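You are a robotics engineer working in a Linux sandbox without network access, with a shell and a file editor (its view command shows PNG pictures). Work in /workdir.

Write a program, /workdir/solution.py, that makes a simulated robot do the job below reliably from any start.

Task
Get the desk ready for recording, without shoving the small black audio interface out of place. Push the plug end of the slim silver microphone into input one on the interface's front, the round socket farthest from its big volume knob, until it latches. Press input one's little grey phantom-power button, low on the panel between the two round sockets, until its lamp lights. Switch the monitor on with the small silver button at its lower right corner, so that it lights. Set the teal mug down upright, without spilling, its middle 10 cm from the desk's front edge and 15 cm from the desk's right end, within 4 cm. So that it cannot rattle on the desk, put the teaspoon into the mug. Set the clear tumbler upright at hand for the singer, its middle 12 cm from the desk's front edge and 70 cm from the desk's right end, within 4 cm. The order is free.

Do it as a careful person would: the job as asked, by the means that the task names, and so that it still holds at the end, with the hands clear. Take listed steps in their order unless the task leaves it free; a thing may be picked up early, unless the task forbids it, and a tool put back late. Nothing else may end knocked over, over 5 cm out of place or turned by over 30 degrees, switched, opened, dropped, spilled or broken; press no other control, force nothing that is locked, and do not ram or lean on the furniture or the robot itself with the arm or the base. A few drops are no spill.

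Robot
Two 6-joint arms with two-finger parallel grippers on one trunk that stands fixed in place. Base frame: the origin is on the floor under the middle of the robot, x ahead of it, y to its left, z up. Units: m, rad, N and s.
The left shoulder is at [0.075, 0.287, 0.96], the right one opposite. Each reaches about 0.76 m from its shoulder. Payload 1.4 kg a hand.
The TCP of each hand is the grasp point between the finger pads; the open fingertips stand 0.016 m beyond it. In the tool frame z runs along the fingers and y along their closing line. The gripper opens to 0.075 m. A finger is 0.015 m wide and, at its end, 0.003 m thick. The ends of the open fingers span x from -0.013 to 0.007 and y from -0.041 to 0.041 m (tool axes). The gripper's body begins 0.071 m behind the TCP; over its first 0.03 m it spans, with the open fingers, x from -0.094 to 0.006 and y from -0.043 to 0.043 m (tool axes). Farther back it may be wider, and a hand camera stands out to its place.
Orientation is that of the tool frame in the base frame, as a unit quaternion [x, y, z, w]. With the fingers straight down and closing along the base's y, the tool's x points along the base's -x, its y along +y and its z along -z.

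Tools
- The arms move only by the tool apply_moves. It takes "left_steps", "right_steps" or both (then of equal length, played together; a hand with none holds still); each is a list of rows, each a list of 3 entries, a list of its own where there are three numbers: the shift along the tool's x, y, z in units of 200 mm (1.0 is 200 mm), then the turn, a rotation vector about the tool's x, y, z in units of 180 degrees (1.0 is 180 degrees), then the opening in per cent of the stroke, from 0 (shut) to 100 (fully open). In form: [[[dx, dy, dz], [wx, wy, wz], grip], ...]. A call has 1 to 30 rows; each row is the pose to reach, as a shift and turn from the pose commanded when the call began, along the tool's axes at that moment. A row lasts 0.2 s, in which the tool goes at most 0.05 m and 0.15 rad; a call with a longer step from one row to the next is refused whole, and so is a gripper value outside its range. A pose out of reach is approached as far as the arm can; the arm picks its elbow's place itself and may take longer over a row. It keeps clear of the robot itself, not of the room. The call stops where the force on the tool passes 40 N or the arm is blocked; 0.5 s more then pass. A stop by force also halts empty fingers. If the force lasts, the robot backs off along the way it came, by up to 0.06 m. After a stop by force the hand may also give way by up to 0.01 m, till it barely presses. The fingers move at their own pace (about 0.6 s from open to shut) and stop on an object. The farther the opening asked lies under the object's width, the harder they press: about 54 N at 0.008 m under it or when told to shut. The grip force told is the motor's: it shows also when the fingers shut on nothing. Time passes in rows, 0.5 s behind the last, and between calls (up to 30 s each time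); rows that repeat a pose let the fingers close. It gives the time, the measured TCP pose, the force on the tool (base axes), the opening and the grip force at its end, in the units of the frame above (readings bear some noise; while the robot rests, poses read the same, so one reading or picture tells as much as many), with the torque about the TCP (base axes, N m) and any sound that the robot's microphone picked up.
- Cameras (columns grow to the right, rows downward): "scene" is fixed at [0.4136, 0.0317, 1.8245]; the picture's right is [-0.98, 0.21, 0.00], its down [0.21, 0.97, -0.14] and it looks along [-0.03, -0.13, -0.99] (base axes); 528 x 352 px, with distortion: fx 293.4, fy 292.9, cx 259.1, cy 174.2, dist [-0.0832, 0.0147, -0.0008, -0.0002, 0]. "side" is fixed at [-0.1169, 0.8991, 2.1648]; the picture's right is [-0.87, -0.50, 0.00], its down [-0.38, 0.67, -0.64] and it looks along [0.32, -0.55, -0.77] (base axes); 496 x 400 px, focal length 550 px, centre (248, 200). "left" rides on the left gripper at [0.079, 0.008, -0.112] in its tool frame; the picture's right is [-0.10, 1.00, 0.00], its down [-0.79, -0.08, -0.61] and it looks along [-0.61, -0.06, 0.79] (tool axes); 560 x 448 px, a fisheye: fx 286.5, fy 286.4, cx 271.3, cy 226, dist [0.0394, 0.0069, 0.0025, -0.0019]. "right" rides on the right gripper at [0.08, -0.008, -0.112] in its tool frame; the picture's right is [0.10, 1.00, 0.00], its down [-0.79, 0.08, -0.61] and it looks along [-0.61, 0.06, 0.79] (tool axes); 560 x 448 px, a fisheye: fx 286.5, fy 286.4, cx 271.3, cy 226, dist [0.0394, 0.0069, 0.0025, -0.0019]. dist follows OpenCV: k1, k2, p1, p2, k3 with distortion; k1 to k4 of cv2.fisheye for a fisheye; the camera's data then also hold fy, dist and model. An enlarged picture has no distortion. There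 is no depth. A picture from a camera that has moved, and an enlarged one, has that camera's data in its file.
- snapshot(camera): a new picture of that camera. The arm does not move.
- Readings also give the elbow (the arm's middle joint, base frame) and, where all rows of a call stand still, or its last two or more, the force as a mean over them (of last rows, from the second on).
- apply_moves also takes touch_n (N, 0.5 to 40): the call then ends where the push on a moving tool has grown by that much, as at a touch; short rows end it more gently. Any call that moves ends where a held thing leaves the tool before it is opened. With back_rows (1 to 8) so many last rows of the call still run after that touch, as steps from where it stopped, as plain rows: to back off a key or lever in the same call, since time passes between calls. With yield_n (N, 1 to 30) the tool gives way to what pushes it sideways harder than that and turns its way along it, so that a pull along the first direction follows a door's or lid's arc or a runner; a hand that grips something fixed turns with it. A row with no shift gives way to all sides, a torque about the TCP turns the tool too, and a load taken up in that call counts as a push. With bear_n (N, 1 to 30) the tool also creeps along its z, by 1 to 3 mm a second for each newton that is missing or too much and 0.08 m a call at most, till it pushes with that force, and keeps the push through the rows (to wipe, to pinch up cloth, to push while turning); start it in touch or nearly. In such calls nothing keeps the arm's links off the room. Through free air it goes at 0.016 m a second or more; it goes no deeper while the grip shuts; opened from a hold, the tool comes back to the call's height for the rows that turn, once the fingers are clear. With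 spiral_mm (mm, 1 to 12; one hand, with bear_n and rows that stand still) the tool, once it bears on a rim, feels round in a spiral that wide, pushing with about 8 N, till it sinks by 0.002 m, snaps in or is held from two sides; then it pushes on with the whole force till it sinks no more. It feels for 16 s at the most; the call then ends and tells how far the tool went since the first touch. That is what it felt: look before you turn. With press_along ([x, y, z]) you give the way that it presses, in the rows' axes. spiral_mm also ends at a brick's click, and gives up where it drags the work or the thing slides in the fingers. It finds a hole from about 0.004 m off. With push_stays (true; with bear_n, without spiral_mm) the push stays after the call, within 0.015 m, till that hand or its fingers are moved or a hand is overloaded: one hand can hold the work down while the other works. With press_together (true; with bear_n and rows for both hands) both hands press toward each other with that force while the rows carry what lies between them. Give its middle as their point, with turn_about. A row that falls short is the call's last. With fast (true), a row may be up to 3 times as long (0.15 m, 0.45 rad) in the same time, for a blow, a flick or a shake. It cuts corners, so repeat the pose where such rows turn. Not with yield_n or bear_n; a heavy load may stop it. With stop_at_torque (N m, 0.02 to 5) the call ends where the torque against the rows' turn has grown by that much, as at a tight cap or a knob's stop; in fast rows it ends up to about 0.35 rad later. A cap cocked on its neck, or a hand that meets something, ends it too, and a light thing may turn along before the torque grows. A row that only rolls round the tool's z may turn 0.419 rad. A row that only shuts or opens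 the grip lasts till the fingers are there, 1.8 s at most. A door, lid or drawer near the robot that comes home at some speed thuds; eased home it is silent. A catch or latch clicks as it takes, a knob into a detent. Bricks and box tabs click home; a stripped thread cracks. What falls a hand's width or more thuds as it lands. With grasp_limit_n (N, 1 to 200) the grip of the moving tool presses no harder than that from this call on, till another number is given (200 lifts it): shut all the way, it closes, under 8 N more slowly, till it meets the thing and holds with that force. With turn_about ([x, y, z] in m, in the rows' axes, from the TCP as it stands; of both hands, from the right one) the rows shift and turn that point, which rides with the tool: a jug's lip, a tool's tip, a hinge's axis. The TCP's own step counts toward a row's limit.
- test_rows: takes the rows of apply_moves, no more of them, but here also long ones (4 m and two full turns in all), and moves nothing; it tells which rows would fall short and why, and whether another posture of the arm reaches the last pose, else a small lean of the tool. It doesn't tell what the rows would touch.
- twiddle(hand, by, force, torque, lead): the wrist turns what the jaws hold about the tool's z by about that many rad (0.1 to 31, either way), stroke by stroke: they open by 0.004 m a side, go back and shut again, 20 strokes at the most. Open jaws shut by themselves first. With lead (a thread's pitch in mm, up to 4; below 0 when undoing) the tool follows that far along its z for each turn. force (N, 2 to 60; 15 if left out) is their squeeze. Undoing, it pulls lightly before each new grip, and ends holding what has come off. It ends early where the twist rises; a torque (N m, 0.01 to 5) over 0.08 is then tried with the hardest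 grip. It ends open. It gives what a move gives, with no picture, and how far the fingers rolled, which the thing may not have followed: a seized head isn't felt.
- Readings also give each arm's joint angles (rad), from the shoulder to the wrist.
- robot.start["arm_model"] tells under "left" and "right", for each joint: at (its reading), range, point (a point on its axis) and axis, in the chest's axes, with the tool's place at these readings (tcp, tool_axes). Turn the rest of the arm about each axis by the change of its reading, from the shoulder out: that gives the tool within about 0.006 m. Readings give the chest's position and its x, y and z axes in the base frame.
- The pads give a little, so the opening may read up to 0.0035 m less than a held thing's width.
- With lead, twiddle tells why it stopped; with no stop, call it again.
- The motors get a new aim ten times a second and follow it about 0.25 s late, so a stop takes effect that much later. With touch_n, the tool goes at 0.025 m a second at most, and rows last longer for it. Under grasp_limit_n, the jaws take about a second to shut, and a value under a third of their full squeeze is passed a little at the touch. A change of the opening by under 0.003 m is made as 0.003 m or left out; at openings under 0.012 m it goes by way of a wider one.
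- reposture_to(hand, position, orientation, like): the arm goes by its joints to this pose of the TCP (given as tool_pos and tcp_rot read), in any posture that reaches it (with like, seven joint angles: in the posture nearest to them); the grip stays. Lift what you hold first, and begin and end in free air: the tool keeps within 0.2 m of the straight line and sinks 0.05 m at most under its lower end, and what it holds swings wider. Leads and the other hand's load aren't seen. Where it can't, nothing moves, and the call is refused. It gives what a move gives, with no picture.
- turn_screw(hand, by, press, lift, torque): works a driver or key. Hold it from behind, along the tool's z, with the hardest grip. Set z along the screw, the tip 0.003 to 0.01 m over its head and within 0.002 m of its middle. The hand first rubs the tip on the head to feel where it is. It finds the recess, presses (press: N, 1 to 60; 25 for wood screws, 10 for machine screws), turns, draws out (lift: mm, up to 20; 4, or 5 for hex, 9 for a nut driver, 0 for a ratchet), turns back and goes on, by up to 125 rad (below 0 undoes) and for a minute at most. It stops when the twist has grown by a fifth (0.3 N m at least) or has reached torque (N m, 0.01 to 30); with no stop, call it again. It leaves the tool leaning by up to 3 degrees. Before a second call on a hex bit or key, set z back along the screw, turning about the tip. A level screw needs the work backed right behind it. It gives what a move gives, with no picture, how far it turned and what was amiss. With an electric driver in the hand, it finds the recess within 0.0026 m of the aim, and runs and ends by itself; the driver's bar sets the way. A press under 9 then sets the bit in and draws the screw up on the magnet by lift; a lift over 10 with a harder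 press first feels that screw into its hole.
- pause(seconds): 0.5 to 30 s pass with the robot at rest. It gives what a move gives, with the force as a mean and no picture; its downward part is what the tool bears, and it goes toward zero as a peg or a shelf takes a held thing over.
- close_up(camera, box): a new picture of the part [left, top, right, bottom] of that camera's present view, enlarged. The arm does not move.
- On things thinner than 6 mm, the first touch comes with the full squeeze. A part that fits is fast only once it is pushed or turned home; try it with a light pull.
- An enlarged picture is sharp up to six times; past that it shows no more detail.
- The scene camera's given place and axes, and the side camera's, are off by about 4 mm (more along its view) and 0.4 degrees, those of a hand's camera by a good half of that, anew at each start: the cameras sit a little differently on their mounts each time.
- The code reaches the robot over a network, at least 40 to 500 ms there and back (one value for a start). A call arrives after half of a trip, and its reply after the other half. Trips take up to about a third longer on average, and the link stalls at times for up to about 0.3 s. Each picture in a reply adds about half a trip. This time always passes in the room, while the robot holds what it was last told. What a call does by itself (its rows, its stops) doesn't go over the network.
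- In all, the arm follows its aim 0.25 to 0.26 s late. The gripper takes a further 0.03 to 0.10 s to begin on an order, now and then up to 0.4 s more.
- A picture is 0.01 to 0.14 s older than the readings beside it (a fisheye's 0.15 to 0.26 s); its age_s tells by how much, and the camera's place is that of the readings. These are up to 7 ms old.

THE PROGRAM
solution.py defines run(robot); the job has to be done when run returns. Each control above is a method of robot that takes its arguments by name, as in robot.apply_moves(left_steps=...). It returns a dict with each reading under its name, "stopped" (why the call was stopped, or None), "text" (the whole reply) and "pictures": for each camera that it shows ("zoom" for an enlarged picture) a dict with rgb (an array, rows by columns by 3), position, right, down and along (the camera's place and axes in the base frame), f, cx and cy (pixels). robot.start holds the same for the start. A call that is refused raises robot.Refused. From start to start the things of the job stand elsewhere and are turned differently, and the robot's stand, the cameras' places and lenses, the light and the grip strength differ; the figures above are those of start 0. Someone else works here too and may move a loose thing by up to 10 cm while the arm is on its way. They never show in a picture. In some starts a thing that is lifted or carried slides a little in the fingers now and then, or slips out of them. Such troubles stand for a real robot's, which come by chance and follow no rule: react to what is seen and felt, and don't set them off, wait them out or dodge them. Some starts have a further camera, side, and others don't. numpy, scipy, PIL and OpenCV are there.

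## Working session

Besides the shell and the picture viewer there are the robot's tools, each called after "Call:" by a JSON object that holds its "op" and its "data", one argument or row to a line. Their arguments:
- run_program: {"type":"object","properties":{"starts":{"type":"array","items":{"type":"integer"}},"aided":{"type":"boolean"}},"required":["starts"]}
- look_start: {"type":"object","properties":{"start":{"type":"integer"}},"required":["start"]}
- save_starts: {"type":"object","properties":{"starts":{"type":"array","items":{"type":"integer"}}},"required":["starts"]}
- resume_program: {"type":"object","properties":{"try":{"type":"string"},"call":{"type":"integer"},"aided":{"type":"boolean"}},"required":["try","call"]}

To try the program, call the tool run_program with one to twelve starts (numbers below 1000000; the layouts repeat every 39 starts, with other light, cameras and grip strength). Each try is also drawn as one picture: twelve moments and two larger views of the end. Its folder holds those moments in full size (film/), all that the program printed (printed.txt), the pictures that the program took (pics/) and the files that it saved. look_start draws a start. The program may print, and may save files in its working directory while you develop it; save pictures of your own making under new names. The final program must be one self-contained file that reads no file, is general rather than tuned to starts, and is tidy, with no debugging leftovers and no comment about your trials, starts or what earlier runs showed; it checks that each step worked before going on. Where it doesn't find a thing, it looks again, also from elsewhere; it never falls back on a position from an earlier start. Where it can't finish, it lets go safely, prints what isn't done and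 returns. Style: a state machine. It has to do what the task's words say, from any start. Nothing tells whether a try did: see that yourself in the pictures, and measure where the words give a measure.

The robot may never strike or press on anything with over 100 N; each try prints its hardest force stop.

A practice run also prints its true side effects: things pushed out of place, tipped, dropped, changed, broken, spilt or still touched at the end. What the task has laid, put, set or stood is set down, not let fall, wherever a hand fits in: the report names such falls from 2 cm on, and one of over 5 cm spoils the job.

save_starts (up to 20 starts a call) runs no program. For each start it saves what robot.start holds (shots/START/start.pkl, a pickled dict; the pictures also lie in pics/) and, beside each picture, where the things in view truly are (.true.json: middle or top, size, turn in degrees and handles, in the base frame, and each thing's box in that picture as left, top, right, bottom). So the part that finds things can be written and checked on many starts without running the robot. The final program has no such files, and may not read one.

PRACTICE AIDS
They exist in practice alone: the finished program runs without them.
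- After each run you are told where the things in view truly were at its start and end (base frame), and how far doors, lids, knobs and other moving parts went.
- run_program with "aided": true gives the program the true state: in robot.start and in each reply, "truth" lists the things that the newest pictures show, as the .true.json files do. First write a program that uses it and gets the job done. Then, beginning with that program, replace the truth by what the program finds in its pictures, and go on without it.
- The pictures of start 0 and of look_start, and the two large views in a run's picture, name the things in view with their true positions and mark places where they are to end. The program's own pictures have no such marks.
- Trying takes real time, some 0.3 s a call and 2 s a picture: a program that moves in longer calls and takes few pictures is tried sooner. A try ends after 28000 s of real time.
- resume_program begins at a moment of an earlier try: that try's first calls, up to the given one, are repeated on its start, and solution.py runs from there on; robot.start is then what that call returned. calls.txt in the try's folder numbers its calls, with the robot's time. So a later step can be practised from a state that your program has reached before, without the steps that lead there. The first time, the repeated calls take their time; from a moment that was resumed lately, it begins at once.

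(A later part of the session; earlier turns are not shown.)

```bash
cd /workdir; cat src/36_things.py
```

```text
def greyness(flat):
    """1 where a patch is as colourless as steel, 0 where it is as warm as its wood."""
    warmth = tints(flat)[..., 1]
    return np.clip((0.85 - warmth / max(np.percentile(warmth, 70), 0.3)) / 0.4, 0, 1)


def tealness(rgb):
    red, green, blue = np.moveaxis(rgb.astype(np.float32), -1, 0)
    return np.clip(4 * (np.minimum(np.minimum(green, 1.1 * blue), 2 * green - blue) - red) / (green + red + 20), 0, 1)


def level_pose(x, y, height, yaw=0.0):
    return Pose([x, y, DESK_HEIGHT + height], turn(EZ * yaw))


class Thing:
    """A thing that rests on the desk, found by its plan and then by its edges.

    Subclasses give name, level (of the origin over the desk), radius (mm), yaws, cue, plan and edges.
    """

    grain, least_match, least_share, least_held_share = 0.7, 0.3, 0.55, 0.4
    rolls = (0.0,)                                # how it may lie turned about its x axis
    held_play = (0.005, 0.003, 0.005, 0.1, 0.1, 0.05)

    def kernel(self, yaw):
        """Weights that add up to 1 on the plan and to -1 on a band around it."""
        def turned(x, y):
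            return self.plan(x * np.cos(yaw) + y * np.sin(yaw), y * np.cos(yaw) - x * np.sin(yaw))
        inside = drawn(self.radius + 10, self.radius + 10, turned, self.grain)
        band = np.clip(3 * cv2.GaussianBlur(inside, (0, 0), 3.5 * self.grain), 0, 1) * (inside < 0.15)
        return inside / inside.sum() - band / band.sum()

    def roughly(self, picture, area, slack, strictness=1.0):
        """Scores and poses of the best matches within an area (a pose and half sizes), best first."""
        middle, half = area
        margin, trials = self.radius + 10, []
        for rise in (-0.014, 0.0, 0.014) if slack else (0.0,):
            plane = Pose([*middle.p[:2], DESK_HEIGHT + self.level + rise], middle.R)
            flat, seen = flattened(picture, plane, *(1000 * np.array(half) + margin), self.grain)
            cue = (np.atleast_3d(self.cue(flat)) * seen[..., None]).astype(np.float32)
            for yaw in self.yaws:
                scores = cv2.matchTemplate(cue, self.kernel(yaw), cv2.TM_CCORR)
                _, score, _, place = cv2.minMaxLoc(scores)
                offset = (place - (np.array(scores.shape[::-1]) - 1) / 2) * [1, -1] / self.grain / 1000
                trials.append((score, plane @ Pose([*offset, 0], turn(EZ * yaw))))
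        best = sorted(trials, key=lambda trial: -trial[0])[:3]
        return [(score, pose) for score, pose in best if score > strictness * self.least_match]

    def exactly(self, picture, guess, slack):
        """The pose and its share of edges; slack is 0 for a camera whose place is well known, else 1."""
        play = [0.01, 0.01, 0.0005 + 0.01 * slack, 0.005 + 0.04 * slack, 0.005 + 0.04 * slack, 0.1]
        return max((trace(picture, guess @ rolled(roll), self.edges, play, [0.006, 0.003, 0.0015, 0.001])
                    for roll in self.rolls), key=lambda fit: fit[1])

    def find(self, picture, guess, reach, slack):
        """Its pose, which is at most so far from the guess."""
        area = Pose(guess.p, np.eye(3)), (reach, reach)
        starts = [guess] + [pose for _, pose in self.roughly(picture, area, slack, 0.5)]
        pose, share = max((self.exactly(picture, start, slack) for start in starts), key=lambda fit: fit[1])
        note("find", self.name, slack, share)
        if share < self.least_share:
            raise OutOfSight(self.name)
        return self.finished(picture, pose)

    def finished(self, picture, pose):
        return pose

    def held(self, picture, guess):
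        """The pose and its share of edges, when a hand holds it about as guessed."""
        return trace(picture, guess, self.edges, self.held_play, [0.007, 0.004, 0.002, 0.001])

    def outline(self, lengths, widths, heights, change):
        """Both long sides of a thing that lies along x."""
        return [(np.c_[lengths, side * widths, heights], side * EY, change) for side in (-1, 1)]


class Mug(Thing):
    """The origin is the middle of the rim; x points to the handle."""

    name, level, radius, yaws = "the mug", 0.095, 40, (0.0,)
    least_match, middle = 0.5, (0.008, 0, 0)
    wall, depth, weight, pinch = 0.0375, 0.089, 5.0, 0.018
    posts = np.array([[0, 0, 0, 0.040], [0.058, 0, -0.008, 0.018]])

    @staticmethod
    def cue(flat):
        """Which way edges run, whichever side of them is the brighter, wherever teal is near."""
        layers = cv2.GaussianBlur(tints(flat), (0, 0), 0.7)
        right, up = np.gradient(layers, axis=1), -np.gradient(layers, axis=0)
        ways = np.stack([(right ** 2 - up ** 2).sum(2), 2 * (right * up).sum(2)], -1)
        teal = cv2.dilate(cv2.blur(tealness(flat), (7, 7)), np.ones((101, 101), np.uint8))
        return ways * (np.clip(teal / 0.25, 0, 1) / ((right ** 2 + up ** 2).sum(2) + 0.003))[..., None]

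    def kernel(self, yaw):
        ring = drawn(50, 50, lambda x, y: np.abs(np.hypot(x, y) - 38) < 1.5, self.grain)
        angle = 2 * np.arctan2(*lattice(50, 50, self.grain)[::-1])
        return (np.stack([np.cos(angle), np.sin(angle)], -1) * (ring / ring.sum())[..., None]).astype(np.float32)

    def edges(self, eye):
        heights = np.linspace(-0.085, -0.008, 20)
        lining, out = arc(0.0383, 0, 2 * np.pi, 90)
        sides = flanks(eye, heights, 0.0398 + 0.016 * heights) if np.hypot(*eye[:2]) > 0.1 else ()
        return [(lining, -out, PALER)] + [(*flank, WARMER) for flank in sides]

    def finished(self, picture, pose):
        """Turn the pose to the handle: the side that sticks out teal, or else one that the body hides."""
        loop = np.array([[r, 0, z] for r, z in ((50, -15), (60, -19), (68, -30), (70, -45), (66, -60), (55, -72))])
        yaws = np.radians(np.arange(0, 360, 4))
        pixels = picture.pixel(pose(np.array([loop @ turn(EZ * yaw).T for yaw in yaws]) / 1000))
        ring = arc(0.041, 0, 2 * np.pi, 40)[0]
        body = np.zeros(picture.rgb.shape[:2], np.float32)
        hull = cv2.convexHull(picture.pixel(pose(np.r_[ring, ring - self.level * EZ])).clip(-5e3, 5e3).astype(np.int32))
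        cv2.fillConvexPoly(body, hull, 1.0)
        hidden = (picture.sample(pixels, body) > 0.5) | ~picture.holds(pixels)
        scores = np.where(hidden, 0.2, np.minimum(tealness(picture.sample(pixels)), 0.5)).mean(1)
        scores = sum(np.roll(scores, k) for k in (-2, -1, 0, 1, 2))
        return pose @ Pose(np.zeros(3), turn(EZ * yaws[np.argmax(scores)]))

    @staticmethod
    def wall_is_bare(picture, pose):
        """Whether nothing shows in front of the side that faces the camera."""
        near = bearing(picture.pose.p - pose.p)
        wall = pose.p + arc(0.04, near - 0.55, near + 0.55, 12)[0] - np.linspace(0.015, 0.04, 6)[:, None, None] * EZ
        note("wall", np.mean(tealness(picture.sample(picture.pixel(wall))) > 0.15))
        return np.mean(tealness(picture.sample(picture.pixel(wall))) > 0.15) > 0.85

    @staticmethod
    def spoon_lean(picture, pose):
        """The way that a spoon's handle leans on the rim, seen as a stripe across lining and rim; or None."""
        ways, skews, slopes = np.meshgrid(*map(np.radians, (range(0, 360, 3), range(-24, 25, 8), range(52, 73, 5))))
        ways, skews, slopes = ways.ravel(), skews.ravel(), slopes.ravel()
        rests = pose.p + 0.034 * np.c_[np.cos(ways), np.sin(ways), 0 * ways]
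        along = np.c_[np.cos(ways + skews) * np.cos(slopes), np.sin(ways + skews) * np.cos(slopes), np.sin(slopes)]
        lines = rests[:, None] + along[:, None] * np.linspace(-0.032, 0.026, 16)[:, None]
        across = np.cross(along, unit(picture.pose.p - rests))
        end_on = np.linalg.norm(across, axis=1) < 0.55
        layers = cv2.GaussianBlur(tints(picture.rgb), (0, 0), 1.0)
        left, *middles, right = (picture.sample(picture.pixel(lines + side * unit(across)[:, None]), layers)
                                 for side in (-0.0065, -0.0016, 0, 0.0016, 0.0065))
        stripes = np.max([np.minimum(*(np.linalg.norm(middle - side, axis=2) for side in (left, right)))
                          for middle in middles], 0) - 0.5 * np.linalg.norm(left - right, axis=2)
        steel = tealness(picture.sample(picture.pixel(lines))) < 0.3
        scores = (np.clip(stripes / 0.3, 0, 1) * steel).mean(1) * ~end_on
        note("lean", scores.max(), np.degrees([ways[scores.argmax()], skews[scores.argmax()], slopes[scores.argmax()]]))
        return ways[scores.argmax()] if scores.max() > 0.66 else None


class Tumbler(Thing):
    """The origin is the middle of the rim, which shows as a dark ring."""

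    name, level, radius, yaws = "the tumbler", 0.092, 40, (0.0,)
    wall, weight, pinch, middle = 0.038, 2.5, 0.024, (0, 0, 0)
    posts = np.array([[0, 0, 0, 0.040]])

    @staticmethod
    def cue(flat):
        return np.clip(cv2.morphologyEx(tints(flat)[..., 0], cv2.MORPH_BLACKHAT, np.ones((7, 7), np.uint8)) / 0.3, 0, 1)

    @staticmethod
    def plan(x, y):
        return np.abs(np.hypot(x, y) - 38) < 1.6

    def edges(self, eye):
        ring, out = arc(1.0, 0, 2 * np.pi, 60)
        return [(ring * 0.0399, out, BRIGHTER), (ring * 0.0373, -out, BRIGHTER)]


class Spoon(Thing):
    """The origin is its middle, 7 mm over the desk; x points to the bowl."""

    name, level, radius, yaws = "the teaspoon", 0.007, 72, np.radians(np.arange(0, 360, 4))
    LENGTHS = (-70, -68, -64, -55, -45, -30, 0, 15, 22, 26, 32, 40, 47, 55, 62, 67, 70)
    WIDTHS = (1, 3.6, 4.5, 4.6, 4.4, 4, 2.8, 2.2, 2.2, 7.5, 11.8, 14, 14.3, 13.2, 10.5, 6.5, 1)
    HEIGHTS = (-5, -5, -5.5, -5.8, -4.7, -2.5, 3.2, 5.5, 5, 4.5, 4, 3.5, 3, 2.5, 2, 1.7, 1.5)
    least_held_share, rolls = 0.2, (0.0, -0.33, 0.33)
    held_play = (0.005, 0.002, 0.001, 0.1, 0.1, 0.05)              # between the fingers' ends it cannot sink
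    posts = np.array([[x, 0, 0.007, 0.006 if x < 0.03 else 0.014] for x in np.linspace(-0.065, 0.057, 11)])
    cue = staticmethod(greyness)

    def plan(self, x, y):
        return np.abs(y) < np.interp(x, self.LENGTHS, self.WIDTHS, left=0, right=0)

    def spine(self, lengths):
        """Points of its middle line at so many metres from the origin."""
        lengths = np.asarray(lengths, float)
        return np.stack([lengths, 0 * lengths, np.interp(1000 * lengths, self.LENGTHS, self.HEIGHTS) / 1000], -1)

    def edges(self, eye, first=-0.069):
        edges = []
        for lengths in (np.arange(first, 0.02, 0.003), np.arange(0.025, 0.0695, 0.0015)):
            widths = np.interp(1000 * lengths, self.LENGTHS, self.WIDTHS) / 1000
            edges += self.outline(lengths, widths, self.spine(lengths)[:, 2], WARMER)
        return edges


class Microphone(Thing):
    """The origin is the middle of its axis; x points to the plug's end and z to the latch slot."""

    name, level, radius, yaws = "the microphone", 0.010, 82, np.radians(np.arange(0, 360, 4))
    END = Pose([0.08, 0, 0], np.c_[EZ, EY, -EX])          # the plug's end: x to the slot, z along the body
    posts = np.array([[x, 0, 0.011, 0.011] for x in np.linspace(-0.07, 0.07, 9)])
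    cue = staticmethod(greyness)

    @staticmethod
    def plan(x, y):
        return np.abs(y) < np.interp(x, (-80, -38, -8, 67, 68, 80), (7, 6.6, 10, 10, 8, 8), left=0, right=0)

    def edges(self, eye):
        edges, eye = [], self.END.inverse()(eye)
        for first, last in ((0.014, 0.031), (0.046, 0.086), (0.090, 0.116), (0.120, 0.145)):
            heights = np.arange(first, last, 0.002)
            radii = np.interp(heights, [0.088, 0.118], [0.010, 0.0066])
            edges += [(line, out, ANY) for line, out in flanks(eye, heights, radii)]
        ring = arc(0.010, bearing(eye) - 1.0, bearing(eye) + 1.0, 16)[0]
        edges += [(ring + 0.032 * EZ, -EZ, BRIGHTER), (ring + 0.044 * EZ, EZ, BRIGHTER)]
        for side in (-1, 1):
            long, short = np.linspace(0.018, 0.024, 8), np.linspace(-0.002, 0.002, 5)
            edges.append((np.outer(long, EZ) + [0.01, side * 0.003, 0], side * EY, BRIGHTER))
            edges.append((np.outer(short, EY) + [0.01, 0, 0.021 + side * 0.005], side * EZ, BRIGHTER))
        return [(self.END(line), way @ self.END.R.T, change) for line, way, change in edges]

    def marked(self, picture, pose):
        """How much darker the black band and the slot show than the steel around them."""
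        near = bearing(self.END.inverse()(pose.inverse()(picture.pose.p)))
        ring = arc(0.010, near - 0.5, near + 0.5, 7)[0]
        heights = np.array([0.0335, 0.038, 0.0425, 0.0275, 0.0305, 0.0455, 0.050, 0.054])
        shades = tints(picture.sample(picture.pixel((pose @ self.END)(ring + heights[:, None, None] * EZ))))[..., 0]
        return float(shades[3:].mean() - shades[:3].mean())

    def traced(self, picture, guess, play, reaches):
        """The best tracing from several places along its axis, among them where the black band fits best."""
        slid = [guess @ Pose([x, 0, 0], np.eye(3)) for x in np.arange(-2, 2.01, 0.1) * play[0]]
        starts = guess, slid[6], max(slid, key=lambda start: self.marked(picture, start))
        return max((trace(picture, start, self.edges, play, reaches) for start in starts), key=lambda fit: fit[1])

    def slot(self, picture, pose, least_contrast):
        """How far the slot shows rolled from where a pose has it; None if it does not show."""
        near = bearing(self.END.inverse()(pose.inverse()(picture.pose.p)))
        ring = arc(0.010, near - 1.35, near + 1.35, 55)[0]
        heights = np.array([0.0195, 0.0225, 0.0285, 0.0305])
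        shades = tints(picture.sample(picture.pixel((pose @ self.END)(ring + heights[:, None, None] * EZ))))[..., 0]
        darker = np.convolve(shades[2:].mean(0) - shades[:2].mean(0), np.ones(11) / 11, "same")
        return -bearing(ring[darker.argmax()]) if darker.max() > least_contrast else None

    def finished(self, picture, pose):
        """Rolled as its slot shows; a slot that does not show lies underneath."""
        roll = self.slot(picture, pose, 0.2)
        return pose @ rolled(np.pi - roll_of(pose) if roll is None else roll)

    def held(self, picture, guess):
        play, reaches = [0.006, 0.002, 0.004, 0.04, 0.05, 0.02], [0.005, 0.003, 0.0015, 0.001, 0.001]
        pose, share = self.traced(picture, guess, play, reaches)
        roll = self.slot(picture, pose, 0.45) or 0.0
        return self.traced(picture, pose @ rolled(roll), play, reaches) if abs(roll) > 0.1 else (pose, share)

    def exactly(self, picture, guess, slack):
        play = [0.01, 0.01, 0.0005 + 0.01 * slack, 0.2, 0.005 + 0.04 * slack, 0.1]
        pose, share = self.traced(picture, guess, play, [0.004, 0.002, 0.001, 0.001])
        return pose, share * (self.marked(picture, pose) > 0.35)


class Interface(Thing):
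    """The origin is the middle of its black lid; x points away from the robot."""

    name, level, radius, yaws = "the interface", 0.050, 130, np.radians(np.arange(-45, 46, 1.5))
    grain, least_match = 0.4, 0.6
    SOCKET = Pose([-0.0645, 0.0895, -0.0215], np.c_[-EY, EZ, -EX])
    posts = np.array([[x, y, 0.018, 0.033] for x in (-0.048, 0, 0.038) for y in np.linspace(-0.082, 0.082, 6)])

    @staticmethod
    def cue(flat):
        return greyness(flat) * np.clip(2 - 5 * flat.mean(2) / np.percentile(flat.mean(2), 70) / 2, 0, 1)

    @staticmethod
    def plan(x, y):
        return block(x, y, 135, 215)

    def find(self, picture, guess, reach, slack):
        for _, pose in self.roughly(picture, (Pose(guess.p, np.eye(3)), (reach, reach)), slack):
            return pose
        raise OutOfSight(self.name)


MUG, TUMBLER, SPOON, MIC, INTERFACE = Mug(), Tumbler(), Spoon(), Microphone(), Interface()


def mosaic(pictures, plane, half_width, half_height, grain):
    """Log colours that the pictures show on a plane; NaN where none shows it."""
    whole = np.full((*lattice(half_width, half_height, grain)[0].shape, 3), np.nan, np.float32)
    for picture in pictures:
        flat, seen = flattened(picture, plane, half_width, half_height, grain)
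        whole[seen] = np.log(flat[seen] + 5.0)
    return whole


def strongest_step(profile, inner, outer):
    """Where a profile rises most, comparing so many values after and before; and by how much."""
    rises = np.convolve(np.nan_to_num(profile), np.r_[np.ones(inner) / inner, -np.ones(outer) / outer], "valid")
    known = np.convolve(np.isnan(profile), np.ones(inner + outer), "valid") == 0
    return np.argmax(rises * known) + outer - 0.5, np.max(rises * known)


def desk_corner(pictures, inside):
    """The desk's front right corner, with x into the desk; inside is a point of its bare front part."""
    grain, half_width, half_height, bevel = 0.5, 620, 330, 0.017
    trials = []
    for yaw in np.radians(np.arange(-10, 10.1, 1.0)):
        plane = level_pose(*inside[:2], 0.0, yaw) @ Pose(np.zeros(3), np.c_[EY, -EX, EZ])
        red, green, blue = np.moveaxis(mosaic(pictures, plane, half_width, half_height, grain), -1, 0)
        hues = np.stack([3 * (green - 0.6 * red - 0.4 * blue), 0.5 * (red - blue)], -1)
        row, col = np.array(red.shape) // 2
        wood = np.nanmedian(hues[row - 20:row + 20, col - 120:col + 120], (0, 1))
        likeness = np.nan_to_num(np.exp(-np.sum(((hues - wood) / [0.12, 0.09]) ** 2, -1)))
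        front, sharpness = strongest_step(likeness[:row + 10, col - 150:col + 200].mean(1), 5, 5)
        trials.append((sharpness, yaw, front, plane, hues[..., 0]))
    sharpness, yaw, front, plane, olive = max(trials, key=lambda trial: trial[0])
    strip = olive[int(front) + 5:int(front) + 105, :col - 50]
    profile = np.where(np.isnan(strip).mean(0) < 0.5, np.median(np.nan_to_num(strip, nan=-1), 0), np.nan)
    end, contrast = strongest_step(profile, 8, 8)
    if sharpness < 0.25 or contrast < 0.08:
        raise Setback("the desk's edges are not in sight")
    return Pose(plane([(end - col) / grain / 1000, (row - front) / grain / 1000 + bevel, 0]), turn(EZ * yaw))
```

```bash
cd /workdir; cat src/45_survey.py src/50_carrying.py src/40_desk.py
```

```text
# ---------------------------------------------------------------- looking at the desk

def upright(pose, thing):
    """The pose of a thing that rests on the desk, without its tilt and height errors."""
    return level_pose(*pose.p[:2], thing.level, bearing(pose.R[:, 0]))


def look_at(rig, camera, thing, pose, reach=0.035):
    """A resting thing's pose, from an enlarged picture of the place where it should be."""
    picture = rig.close_up(camera, pose(thing.posts[:, :3]), reach + thing.posts[:, 3].max())
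    return thing.find(picture, pose, reach, slack=int(camera in rig.arms))


def look_twice(arm, look, elsewhere=None):
    """What look() finds from where the hand is, or else from elsewhere: by default a little higher and aside."""
    with suppress(OutOfSight):
        return look()
    if elsewhere is None:
        here = arm.pose
        nearby = (here.shifted(rise * EZ + aside * here.R[:, 1]) for rise in (0.025, 0.01) for aside in (0.02, -0.02, 0))
        elsewhere = next((pose for pose in nearby if arm.reaches(pose, strictly=True)), here)
    arm.follow([elsewhere], speed=0.08, rest=2)
    return look()


def look_from_hand(rig, desk, arm, thing):
    """The pose of the thing that a hand has come to take. One that is not as it was seen needs a new plan."""
    known = desk.places[thing]
    seen = look_twice(arm, lambda: look_at(rig, arm.side, thing, known))
    if len(thing.yaws) > 1 and abs(wrap(bearing(seen.R[:, 0]) - bearing(known.R[:, 0]))) > 0.25:
        raise Setback(f"{thing.name} has been turned")
    desk.offset = np.r_[np.clip((seen.p - known.p)[:2], -0.02, 0.02), 0.0]
    return seen


def realign(rig, desk):
    """Draw all known places, and the scene camera with them, halfway to where a hand last found a thing."""
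    shift, desk.offset = desk.offset / 2, np.zeros(3)
    if shift.any():
        rig.scene_error = rig.scene_error + shift
        note("realign", rig.scene_error * 1e3)
        desk.corner = desk.corner.shifted(shift)
        desk.places = {thing: pose.shifted(shift) for thing, pose in desk.places.items()}


def calibrate(rig, arm):
    """Find where the hand's camera sits, by the open fingertips; against another background if need be."""
    for swing in (0.0, 0.25, -0.25, 0.5):
        arm.opening = STROKE
        arm.glide(arm.rest_pose.nudged(np.r_[0, 0, 0, 0, 0, -arm.sign * swing]), rest=3)
        picture = rig.close_up(arm.side, arm.pose([[0.005, -0.04, 0.013], [0.005, 0.04, 0.013]]), 0.016)
        offset = camera_offset(picture, arm.pose, arm.width)
        note("cal", arm.side, swing, offset)
        if offset is not None:
            arm.mount = arm.mount.shifted(offset)
            break
    arm.glide(arm.rest_pose)


class Overview:
    """What one camera sees of the desk. Its wide pictures are taken only when they are needed."""

    def __init__(self, rig, camera):
        self.rig, self.camera, self.taken = rig, camera, []

    @property
    def pictures(self):
        if not self.taken:
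            middle, (depth, width) = WITHIN_REACH
            for y in (-0.65 * width, 0.0, 0.65 * width):
                with suppress(Setback):
                    box = [[dx, y + dy, z] for dx in (-depth, depth) for dy in (-0.23, 0.23) for z in (0, 0.09)]
                    self.taken.append(self.rig.close_up(self.camera, middle(box)))
        return self.taken

    def candidates(self, thing, area, last_seen):
        if last_seen is not None:
            yield last_seen
        tried, slack = [], int(self.camera in self.rig.arms)
        trials = [trial for picture in self.pictures for trial in thing.roughly(picture, area, slack)]
        for _, pose in sorted(trials, key=lambda trial: -trial[0]):
            if all(flat_distance(pose.p, place) > 0.02 for place in tried):
                tried.append(pose.p)
                yield pose

    def seek(self, thing, area, last_seen):
        for pose in self.candidates(thing, area, last_seen):
            with suppress(Setback):
                return upright(look_at(self.rig, self.camera, thing, pose), thing)
        return None


class HandOverview(Overview):
    """What a raised hand sees. From so far its camera errs by centimetres, so it goes near what it finds."""

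    def __init__(self, rig, arm):
        super().__init__(rig, arm.side)
        self.arm, self.lookout = arm, Pose([0.30, arm.sign * 0.2, DESK_HEIGHT + 0.30], tool_turn(0, 30 * DEGREE))

    def seek(self, thing, area, last_seen):
        self.arm.opening = STROKE
        self.arm.travel(self.lookout)
        pose = super().seek(thing, area, last_seen)
        if pose is not None and thing is not INTERFACE:
            with suppress(Setback):
                look_down_on(self.arm, [*pose.p[:2], DESK_HEIGHT + 0.16])
                pose = upright(look_at(self.rig, self.camera, thing, pose, 0.06), thing)
        return pose


def look_down_on(arm, point, swing=0.0):
    """Take the open hand to a point, turned so that its camera shows what lies under it."""
    poses = (Pose(point, tool_turn(arm.outward(point) + swing, pitch * DEGREE)) for pitch in (15, 0, 30))
    lookout = next((pose for pose in poses if arm.reaches(pose)), None)
    if lookout is None:
        raise Setback(f"the {arm.side} hand cannot get over {np.round(point, 2)}")
    arm.opening = STROKE
    arm.travel(lookout)


def fixed_views(rig):
    return [Overview(rig, camera) for camera in ("scene", "side") if camera in rig.robot.start["pictures"]]


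def hand_views(rig):
    for arm in (rig.right, rig.left):
        yield HandOverview(rig, arm)
        arm.park()


def survey(desk, things, views):
    """Find these things anew, and once the desk's corner. Gives what no view shows, which is forgotten."""
    missing = {thing: desk.places.pop(thing, None) for thing in things}
    for view in views:
        for thing, last_seen in list(missing.items()):
            pose = view.seek(thing, desk.front_part(), last_seen)
            note("survey", view.camera, thing, pose)
            if pose is not None:
                desk.places[thing] = pose
                del missing[thing]
            if thing is INTERFACE and desk.corner is None and pose is not None:
                try:
                    desk.corner = desk_corner(view.pictures, pose([-0.15, 0, 0]))
                    note("corner", view.camera, desk.corner)
                except Setback:
                    missing[INTERFACE] = pose
        if not missing:
            break
    return list(missing)


# ---------------------------------------------------------------- carrying

PINCH_OPENING = 0.026


def look_in_hand(rig, arm, thing, grip):
    """Where a held thing sits in the tool's axes; grip is where it sat before."""
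    if not arm.holds:
        raise Setback(f"{thing.name} is not in the hand")
    if thing is SPOON and arm.width < 0.003:
        return grip                               # it has rolled on edge, and shows no outline
    guess = arm.pose @ grip
    picture = rig.close_up(arm.side, guess(thing.posts[:, :3]), 0.012 + thing.posts[:, 3].max())
    pose, share = thing.held(picture, guess)
    note("held", thing, share, guess.inverse()(pose.p) * 1e3, np.degrees(turn_of(guess.R.T @ pose.R)).round(0), arm.width)
    if share < thing.least_held_share:
        raise Setback(f"{thing.name} has slipped in the hand")
    return arm.pose.inverse() @ pose


def low_way(desk, arm, thing, grip, start, end, without=()):
    """The lowest straight way for the hand that takes a held thing from one pose to another, or None."""
    count = int(max(start.gap(end)[0] / 0.02, start.gap(end)[1] / 0.1)) + 2
    for height in (0.015, 0.035, 0.06, 0.09, 0.12):
        poses = [start.toward(end, share).shifted(height * EZ) for share in np.linspace(0, 1, count)]
        hands = [pose @ grip.inverse() for pose in poses]
        if all(desk.room(thing, pose, without) > 0.008 and desk.hand_room(hand, 0.02, (thing, *without)) > 0.008
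               for pose, hand in zip(poses, hands)) and arm.reaches(*hands):
            return hands
    return None


def lay_down(arm, pose, opening):
    """Lower the hand onto a pose until it feels the desk, let the thing come to rest between the fingers, and rise."""
    arm.step_to(pose.shifted(0.012 * EZ))
    arm.touch_down(0.036)
    arm.relax()
    arm.grip(max(arm.width + 0.005, 0.012))
    arm.grip(opening)
    arm.glide(arm.aim.shifted(0.04 * EZ), speed=0.05)


def let_go(arm):
    """Lower whatever the hand still holds till it rests on something, and open."""
    with suppress(Setback):
        arm.glide(arm.aim.shifted(-0.012 * EZ), speed=0.03, rest=1)
        arm.touch_down(0.25, 0.005)
        arm.relax()
    arm.grip(arm.width + 0.02)
    arm.glide(arm.aim.shifted(0.04 * EZ), speed=0.05)


# ---------------------------------------------------------------- the mug and the tumbler, pinched by their walls

def off_handle(vessel, tool):
    """Whether a grip, given in the vessel's axes, keeps clear of its handle."""
    return vessel is not MUG or abs(bearing(tool(TIP))) > 50 * DEGREE


def rim_grips(desk, arm, vessel):
    """Tool poses in the vessel's axes that pinch its wall, the handiest first."""
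    pose = desk.place(vessel)
    natural, options = arm.outward(pose.p) - bearing(pose.R[:, 0]), []
    for swing in np.arange(-75, 76, 15):
        for pitch in (22, 10, 34, 0, 45):
            for side in (-1, 1):
                R = tool_turn(natural + swing * DEGREE, pitch * DEGREE)
                tool = Pose(side * vessel.wall * R[:, 1] - vessel.pinch * EZ - R @ TIP, R)
                room = desk.hand_room(pose @ tool, PINCH_OPENING, (vessel,))
                if room > 0.005 and all(off_handle(vessel, Pose(0 * EZ, turn(EZ * a)) @ tool) for a in (-0.3, 0.3)):
                    options.append((abs(swing) + 1.5 * abs(pitch - 22) + 3000 * max(0.025 - room, 0), tool))
    return [tool for _, tool in sorted(options, key=lambda option: option[0])]


def plan_move(rig, desk, vessel, spot):
    """An arm and a grip that take a vessel's middle to a spot, and the pose that it ends in; or None."""
    start = desk.place(vessel)
    riders = (SPOON,) if vessel is MUG and desk.spoon_in_mug() else ()
    for arm in sorted(rig.arms.values(), key=lambda arm: flat_distance(arm.chain.base, spot)):
        for tool in rim_grips(desk, arm, vessel):
            if not arm.reaches(*((start @ tool).shifted(rise * EZ) for rise in (0, 0.04, 0.09))):
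                continue
            for spin in (0.0, -0.4, 0.4, -0.8, 0.8):
                R = turn(EZ * spin) @ start.R
                end = Pose(spot - R @ vessel.middle, R)
                if (desk.room(vessel, end, riders) > 0.005 and arm.reaches(end @ tool, (end @ tool).shifted(0.05 * EZ))
                        and desk.hand_room(end @ tool, PINCH_OPENING, (vessel, *riders)) > 0.008):
                    way = low_way(desk, arm, vessel, tool.inverse(), start, end, riders)
                    if way:
                        return arm, tool, end, way
    return None


def pinch_vessel(rig, desk, arm, vessel, tool):
    """Close the fingers on its wall. Gives how far from its known place the hand has found it."""
    known = desk.places[vessel]
    arm.opening = STROKE
    arm.travel((known @ tool).shifted(0.09 * EZ))
    seen = look_from_hand(rig, desk, arm, vessel)
    if not off_handle(vessel, seen.inverse() @ Pose(seen.p, known.R) @ tool):
        raise Setback(f"{vessel.name} has been turned")
    arm.opening = PINCH_OPENING
    arm.step_to(Pose(seen.p, known.R) @ tool.shifted(0.045 * EZ), speed=0.08)
    seen = Pose(look_at(rig, arm.side, vessel, seen, 0.012).p, known.R)
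    arm.step_to(seen @ tool.shifted((vessel.pinch + 0.008) * EZ))
    arm.step_to(seen @ tool, speed=0.03)
    note("pinch", (seen @ tool).inverse()(arm.pose.p) * 1e3, (seen.p - known.p) * 1e3)
    if arm.pose.p[2] > (seen @ tool).p[2] + 0.008:
        raise Setback(f"the fingers do not get astride the wall of {vessel.name}")
    arm.poise()
    arm.grip(0.0, grasp_limit_n=45)
    return seen.p - known.p


def stand_vessel(arm, vessel, grip, start):
    """Set it down under the hand, as upright and as low as it stood at the start, and let go."""
    here = arm.pose @ grip
    down = Pose([*here.p[:2], start.p[2]], turn(EZ * (bearing(here.R[:, 0]) - bearing(start.R[:, 0]))) @ start.R)
    hand = down @ grip.inverse()
    arm.follow([hand.shifted(0.004 * EZ)], speed=0.025)
    arm.lean(np.zeros(3), down.p, hand.shifted(-0.003 * EZ), speed=0.02)
    note("down", (arm.pose.p - hand.p) * 1e3)
    arm.grip(PINCH_OPENING)
    arm.glide(arm.aim.shifted((vessel.pinch + 0.025) * EZ), speed=0.05)


def move_vessel(rig, desk, vessel, plan):
    arm, tool, end, way = plan
    known = desk.places[vessel]
    offset = pinch_vessel(rig, desk, arm, vessel, tool)
    grip = tool.inverse()
    start = arm.pose @ grip
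    try:
        grip = look_in_hand(rig, arm, vessel, grip)
        start = arm.pose @ grip
        # Most of the offset is the error of the camera and the arm, which holds at the other end too.
        shifts = np.linspace(offset, 0.75 * desk.offset + offset[2] * EZ, len(way))
        way = [hand.shifted(shift) for hand, shift in zip(way, shifts)]
        arm.lean(vessel.weight * EZ, start.p - 0.05 * EZ, speed=0.03)
        for _ in range(2):
            arm.step_to(way[0], speed=0.03)
        arm.follow(way, speed=0.07, spin=0.25, rest=1)
        desk.places[vessel] = end
        if vessel is MUG and desk.spoon_in_mug():
            desk.places[SPOON] = end @ known.inverse() @ desk.places[SPOON]
        grip = look_in_hand(rig, arm, vessel, grip)
    finally:
        arm.pressing = arm.holds
        if arm.holds:
            stand_vessel(arm, vessel, grip, start)


def plan_making_room(rig, desk, possible):
    """A vessel, and a plan to move it, after which possible(desk) would be true; or None."""
    steps = sorted(product((0.0, 0.05, 0.1), (0.0, -0.05, 0.05, -0.1, 0.1)), key=lambda step: np.hypot(*step))
    for (ahead, aside), vessel in product(steps, GOALS):
        if vessel in desk.places:
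            spot = desk.goal(vessel) + desk.corner.R @ [ahead, aside, 0]
            plan = desk.margin(spot) > 0.06 and plan_move(rig, desk, vessel, spot)
            if plan and possible(desk.imagined(vessel, plan[2])):
                return vessel, plan
    return None


# ---------------------------------------------------------------- the desk

GOALS = {MUG: (0.10, 0.15), TUMBLER: (0.12, 0.70)}        # from the front edge and the right end
NEAR_ENOUGH = 0.02
WITHIN_REACH = level_pose(0.44, 0.0, 0.0), (0.26, 0.52)   # an area: its middle and half sizes


class Desk:
    """Where the desk's corner and the things on it were last seen."""

    def __init__(self, corner=None, places=()):
        self.corner, self.places = corner, dict(places)
        self.offset = np.zeros(3)                 # from a thing's known place to where a hand has just found it
        self.mic_roll = 0.0                       # how far its slot leans to the right, as a hand last saw it

    def imagined(self, thing, pose):
        """The desk as it would be with a thing at another pose."""
        return Desk(self.corner, {**self.places, thing: pose})

    def place(self, thing):
        if thing not in self.places:
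            raise OutOfSight(thing.name)
        return self.places[thing]

    def front_part(self):
        """The area where loose things can be."""
        if self.corner is None:
            return WITHIN_REACH
        return self.corner @ Pose([0.19, 0.48, 0], np.eye(3)), (0.20, 0.48)

    def panel(self):
        return self.place(INTERFACE) @ INTERFACE.SOCKET

    def goal(self, vessel):
        return self.corner([*GOALS[vessel], vessel.level])

    def at_goal(self, vessel):
        return (self.corner is not None and vessel in self.places
                and flat_distance(self.places[vessel](vessel.middle), self.goal(vessel)) < NEAR_ENOUGH)

    def plugged(self):
        return MIC in self.places and self.places[MIC].p[2] > DESK_HEIGHT + MIC.level + 0.005

    def spoon_in_mug(self):
        return SPOON in self.places and self.places[SPOON].p[2] > DESK_HEIGHT + 0.04

    def margin(self, points):
        """How far the outermost of these points lies inside the desk's edges."""
        return float(self.corner.inverse()(np.atleast_2d(points))[:, :2].min())

    def clearance(self, points, without=(), radii=0.0):
        """The least distance from these points to the things on the desk."""
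        least = 1.0
        for thing, pose in self.places.items():
            if thing not in without:
                offsets = np.atleast_2d(points)[:, None] - pose(thing.posts[:, :3])
                beside = np.hypot(offsets[..., 0], offsets[..., 1]) - thing.posts[:, 3] - np.reshape(radii, (-1, 1))
                over = offsets[..., 2]
                outside = np.hypot(np.maximum(beside, 0), np.maximum(over, 0))
                least = min(least, np.min(outside + np.minimum(np.maximum(beside, over), 0)))
        return float(least)

    def room(self, thing, pose, without=()):
        """The least distance from a thing at a pose to the others."""
        feet = pose(thing.posts[:, :3] * [1, 1, 0] - thing.level * EZ)
        return self.clearance(feet, (thing, *without), thing.posts[:, 3])

    def hand_room(self, pose, opening, without=()):
        """The least distance from a hand to the things, and from its housing to the desk."""
        return min(self.clearance(pose(hand_shape(opening)), without), pose(HOUSING)[:, 2].min() - DESK_HEIGHT - 0.005)
```

```bash
cd /workdir; cat dev/m5.py; cat /tmp/t40.py; cat dev/m6.py; cat tools/mk.sh; cat dev/main.py; cat dev/logger.py
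```

```text
def stroke(rig,arm,f,pose,s):
    inward=-pose.R[:,2]; tip=f.tip; marks=[]
    def mark():
        n=rig.heard.count('click'); rig.heard=''
        marks.append(f"{(pose.inverse()(arm.pose(tip))-f.face.button)[2]*1e3:.1f}"+'c'*n); return n
    def aim(gap,force):
        q=arm.solve(f.at(pose,gap/1e3)); return arm.within_range(q+arm.free_lead+arm.chain.give(q,force*inward,f.at(pose,0)(tip)))
    rig.heard=''; arm.pressing=True
    if s<3:
        rows=[(g,0) for g in np.arange(f.standoff*1e3-2.5,3,-2.5)]+[(2,0),(1.2,0),(0.6,0),(0.1,0.1),(-0.3,0.2),(-0.5,0.3)]
        rows+=[(-0.5-1.4*u,0.3+2.9*u) for u in np.linspace(0,1,s+2)[1:]]+[(-1.9,3.2)]*2
        arm.play([aim(*r) for r in rows]); mark()
    else:
        arm.lean(0*inward,arm.pose(tip),f.at(pose,0.001),speed=0.02); mark(); arm.pressing=True
        arm.play([aim(1-2.2*u,3*u) for u in np.linspace(0,1,6)[1:]]+[aim(-1.2,3)]*2); mark()
    at=(pose.inverse()(arm.pose(tip))-f.face.button)*1e3
    return marks,at,mark
def back(arm,f,pose,gap):
    goal=f.at(pose,gap)
    arm.pressing=False; q=arm.joints; target=arm.solve(goal,q); way=np.where(np.abs(target-q)>0.002,np.sign(target-q),np.sign(arm.way_in))
    lead=arm.free_lead+(way-np.sign(arm.way_in))*FRICTION_LAG
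    arm.play([arm.within_range(q+(target-q)*u+lead) for u in (0.5,0.85,1,1)]); arm.sliding=way
def again(arm,f,pose,tol):
    keep=arm.free_lead; hl=arm.hanging_lead; n=[0]
    def first():
        n[0]+=1; return keep.copy() if n[0]==1 else hl()
    arm.hanging_lead=first
    try: arm.line_up(f.at(pose,f.standoff),-pose.R[:,2],f.tip,tol)
    finally: del arm.hanging_lead
def main(robot):
    rig,desk=begin(robot); arm=rig.left; plan=plan_phantom(desk,arm); k0=int(abs(robot.start['pictures']['scene']['position'][0])*1e4)%8
    if plan:
        f,lookout,gate=plan
        try:
            steady_interface(rig,desk); arm.opening=PHANTOM_OPENING; arm.travel(gate); arm.follow([lookout],speed=0.08,rest=2)
            pose=look_at_face(rig,arm,PANEL,desk.panel(),35,0.2,0.15)[0]; arm.step_to(f.at(pose,0.025))
            pose=look_at_face(rig,arm,PANEL,pose,15,0.1,0.08)[0]
            arm.line_up(f.at(pose,f.standoff),-pose.R[:,2],f.tip,0.002)
            for k in range(k0,k0+32):
                corner=(k//4)%2; f.tip[0]=(0.0015,-0.004)[corner]
                again(arm,f,pose,0.0012)
                pose=look_at_face(rig,arm,PANEL,pose,15,0.1,0.08)[0]
                if np.linalg.norm(arm.miss(f.at(pose,f.standoff),f.tip,-pose.R[:,2]))>0.001: again(arm,f,pose,0.001)
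                marks,at,mark=stroke(rig,arm,f,pose,k%4); back(arm,f,pose,0.028); mark()
                note('trial','PC'[corner],k%4,1,'-',' '.join(marks),at[:2]); note('z',robot.T['audio interface']['centre'][2])
        except Setback as e: note('SETBACK',e)
        try: arm.glide(gate,speed=0.08)
        except Setback: pass
        Job.clear_away(type('J',(),{'rig':rig})())
    arm.opening=0.0
    bezel=find_bezel(rig,desk,arm); f=monitor_fingering(desk,arm,bezel)
    arm.follow([f.at(bezel,0.065)],speed=0.12,rest=2)
    bezel,picture=look_at_face(rig,arm,BEZEL,bezel,35,0.2); lit=BEZEL.lit(picture,bezel); inward=-bezel.R[:,2]
    arm.step_to(f.at(bezel,0.04)); bezel=look_at_face(rig,arm,BEZEL,bezel,12,0.07)[0]; f.standoff=0.02
    arm.line_up(f.at(bezel,0.02),inward,f.tip,0.002)
    for k in range(k0,k0+20):
        again(arm,f,bezel,0.0015)
        marks,at,mark=stroke(rig,arm,f,bezel,k%4); back(arm,f,bezel,0.035); mark()
        try: bezel,picture=look_at_face(rig,arm,BEZEL,bezel,12,0.07)
        except Setback: note('lost'); bezel,picture=look_at_face(rig,arm,BEZEL,bezel,30,0.2)
        now=BEZEL.lit(picture,bezel); note('trial M',k%4,1,'ok' if now!=lit else 'MISS',' '.join(marks),at[:2]); lit=now
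    arm.glide(arm.aim.shifted(0.07*bezel.R[:,2]+0.03*EZ))
import re,glob,collections,sys
R=collections.defaultdict(list)
for d in sorted(glob.glob(f'/workdir/runs/{sys.argv[1]}_*')):
    for l in open(d+'/notes.txt'):
        m=re.search(r'trial (\w) (\d) (\d) (\S+) (.*) \[(.*)\]',l)
        if m: R[m[1],m[2]].append((d.split('start')[1],m[3],m[4],m[5],m[6]))
for k,v in sorted(R.items()):
    c=collections.Counter((t[3].count('c'),t[2]) for t in v); print(k,len(v),sorted(c.items()),'clicks on way out',[(t[0],t[1]) for t in v if t[3].endswith('c')])
    if len(sys.argv)>2:
        for t in v:
            if t[3].count('c')!=1 or t[2]=='MISS': print('     ',*t)
VARIANTS=VARS
def hold(rig,desk,a,n,side,back):
    arm, panel = rig.right, desk.panel()
    spot = panel([a, 0.0215, n])
    turns = (tool_turn(*np.radians([yaw, 70 - 0.3 * yaw, 38])) for yaw in range(80, 35, -5))
    poses = (Pose(spot - R @ TIP, R) for R in turns)
    pose = next((pose for pose in poses if arm.reaches(pose.shifted([0.008, 0.008, 0.045]), pose)), None)
    arm.opening = 0.0
    arm.travel(pose.shifted(0.045 * EZ))
    arm.glide(pose.shifted(0.03 * EZ), speed=0.03, rest=2)
    arm.touch_down(0.056, 0.004)
    way=-EZ+side*panel.R[:,0]-back*panel.R[:,2]; joints=arm.joints
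    sink = (arm.chain.forward(joints).p - arm.chain.forward(joints + arm.chain.give(joints, way, arm.pose(TIP))).p)[2]
    return way,MOST_SINK/sink
def main(robot):
    rig=Rig(robot); desk=Desk()
    for a in rig.arms.values(): a.settle_at(a.pose)
    for a in rig.arms.values(): a.park()
    survey(desk,(INTERFACE,),fixed_views(rig)); arm=rig.right
    key=round(robot.start['pictures']['scene']['position'][0],4)
    name,a,n,side,back,forces=VARIANTS[KEYS.get(key,0)%len(VARIANTS)]
    note('variant',name,key,tr('box'))
    way,cap=hold(rig,desk,a/1e3,n/1e3,side,back)
    for f in forces:
        try: arm.lean(min(f,cap)*way,arm.pose(TIP))
        except Setback as e: note('SETBACK',e)
    rig.snapshot('scene'); t0=robot.t; b=robot.T['audio interface']
    note('hold',min(f,cap),(arm.pose(TIP)-[*b['centre'][:2],0.728])*1e3,np.array(arm.reading('wrist_force')),tr('box'))
    while robot.t-t0<300:
        rig.call('pause',seconds=24); rig.snapshot('scene'); rig.call('pause',seconds=0.5)
        note('z',arm.pose(TIP)*1e3,tr('box'))
        if robot.T['audio interface']['centre'][2]<0.756: break
    note('RESULT',name,'COL' if robot.T['audio interface']['centre'][2]<0.756 else 'ok',round(robot.t-t0),tr('box'))
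    arm.relax(); arm.glide(arm.aim.shifted(0.04*EZ),speed=0.06)
#!/bin/bash
# mk.sh dev/eN.py : builds an exploration solution.py
cd /workdir; cat src/[1-8]*.py dev/logger.py "$@" > solution.py; python3 -m py_compile solution.py
def main(robot): Job(robot).run()


import pickle,inspect,traceback,time as _time
_L=None; _NOTES=[]
class _Logged:
    def __init__(s,robot): s._r=robot; s.start=robot.start; s.Refused=robot.Refused; s.log=[('start',{},robot.start)]; s.T={}; s.T.update(truth(robot.start)); s.t=0
    def __getattr__(s,name):
        f=getattr(s._r,name)
        def g(**k):
            try: r=f(**k)
            except s.Refused as e: note('REFUSED',name,str(e)[:200]); s.log.append((name,k,{'refused':str(e)})); raise
            st=[fr.function for fr in inspect.stack(0)[1:9]]
            q=dict(r); q['by']=st; s.T.update(truth(r)); s.t=r.get('time',s.t)
            if name not in('close_up','snapshot'): q.pop('pictures',None)
            s.log.append((name,k,q))
            if r.get('heard') or r.get('stopped'): note('  !',r.get('heard',''),r.get('stopped') or '',st[2:6])
            return r
        return g
def truth(r): return {t['name']:t for t in r.get('truth',[])}
np.set_printoptions(precision=3, suppress=True, linewidth=200)
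D=np.radians
def true_pose(T,th):
    if th is MUG:
        t=T['mug']; h=heading(D(t['yaw'])); return Pose(np.r_[(np.array(t['centre'])-0.019*h)[:2],0.823],turn(EZ*D(t['yaw'])))
    if th is TUMBLER: return Pose(np.r_[T['tumbler']['centre'][:2],0.82],np.eye(3))
    if th is SPOON: return Pose(T['teaspoon']['centre'],turn(EZ*D(T['teaspoon']['yaw'])))
    if th is MIC: return Pose(T['condenser microphone']['centre'],np.eye(3))
    t=T['audio interface']; return Pose(t['centre'],turn(EZ*D(t['yaw']+90)))
_N={'mug':'mug','tum':'tumbler','spoon':'teaspoon','mic':'condenser microphone','box':'audio interface'}
def tr(n):
    t=_L.T.get(_N.get(n,n)) if _L else None
    return t and f"<{n} {t.get('centre')} y{t.get('yaw')} t{t.get('tilt')}>"
def _fmt(a):
    if isinstance(a,Picture): return ''
    if isinstance(a,Thing): return a.name[4:]
    if isinstance(a,Pose): return f"{a.p.round(3)}y{np.degrees(bearing(a.R[:,0])):.0f}"
    if isinstance(a,np.ndarray): return str(a.round(1) if np.abs(a).max()>1.5 else a.round(4)).replace('  ',' ')
    if isinstance(a,float): return f"{a:.3g}"
    return str(a)
def note(*a):
    if _L is None: return
    if isinstance(a[0],str) and a[0]=='survey' and a[3] is not None:
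        try: Q=true_pose(_L.T,a[2]); a=a+('err',(a[3].p-Q.p)[:2]*1e3,round(np.degrees(wrap(bearing(a[3].R[:,0])-bearing(Q.R[:,0])))))
        except KeyError: pass
    if isinstance(a[0],str) and a[0]=='corner' and 'desk front' in _L.T: X,Y,_=_L.T['desk front']['top']; a=a+('err',(a[2].p[:2]-[X-0.13,Y-0.67])*1e3)
    _NOTES.append(f"#{len(_L.log)-1} t{_L.t:.0f} "+' '.join(map(_fmt,a)))
def run(robot):
    global _L
    _L=_Logged(robot); t0=_time.time()
    try: main(_L)
    except Exception: _NOTES.append(traceback.format_exc()); print(_NOTES[-1][-300:])
    finally:
        note('end real',_time.time()-t0,'cpu',_time.process_time())
        pickle.dump(_L.log,open('log.pkl','wb')); open('notes.txt','w').write('\n'.join(_NOTES)+'\n')
def begin(robot,things=None):
    rig=Rig(robot); desk=Desk()
    for a in rig.arms.values(): a.settle_at(a.pose)
    for a in rig.arms.values(): a.park(); calibrate(rig,a)
    survey(desk,things or (INTERFACE,MUG,TUMBLER,SPOON,MIC),fixed_views(rig))
    if 'desk front' in robot.T: X,Y,_=robot.T['desk front']['top']; note('corner err',(desk.corner.p[:2]-[X-0.13,Y-0.67])*1e3,desk.corner)
    return rig,desk
```

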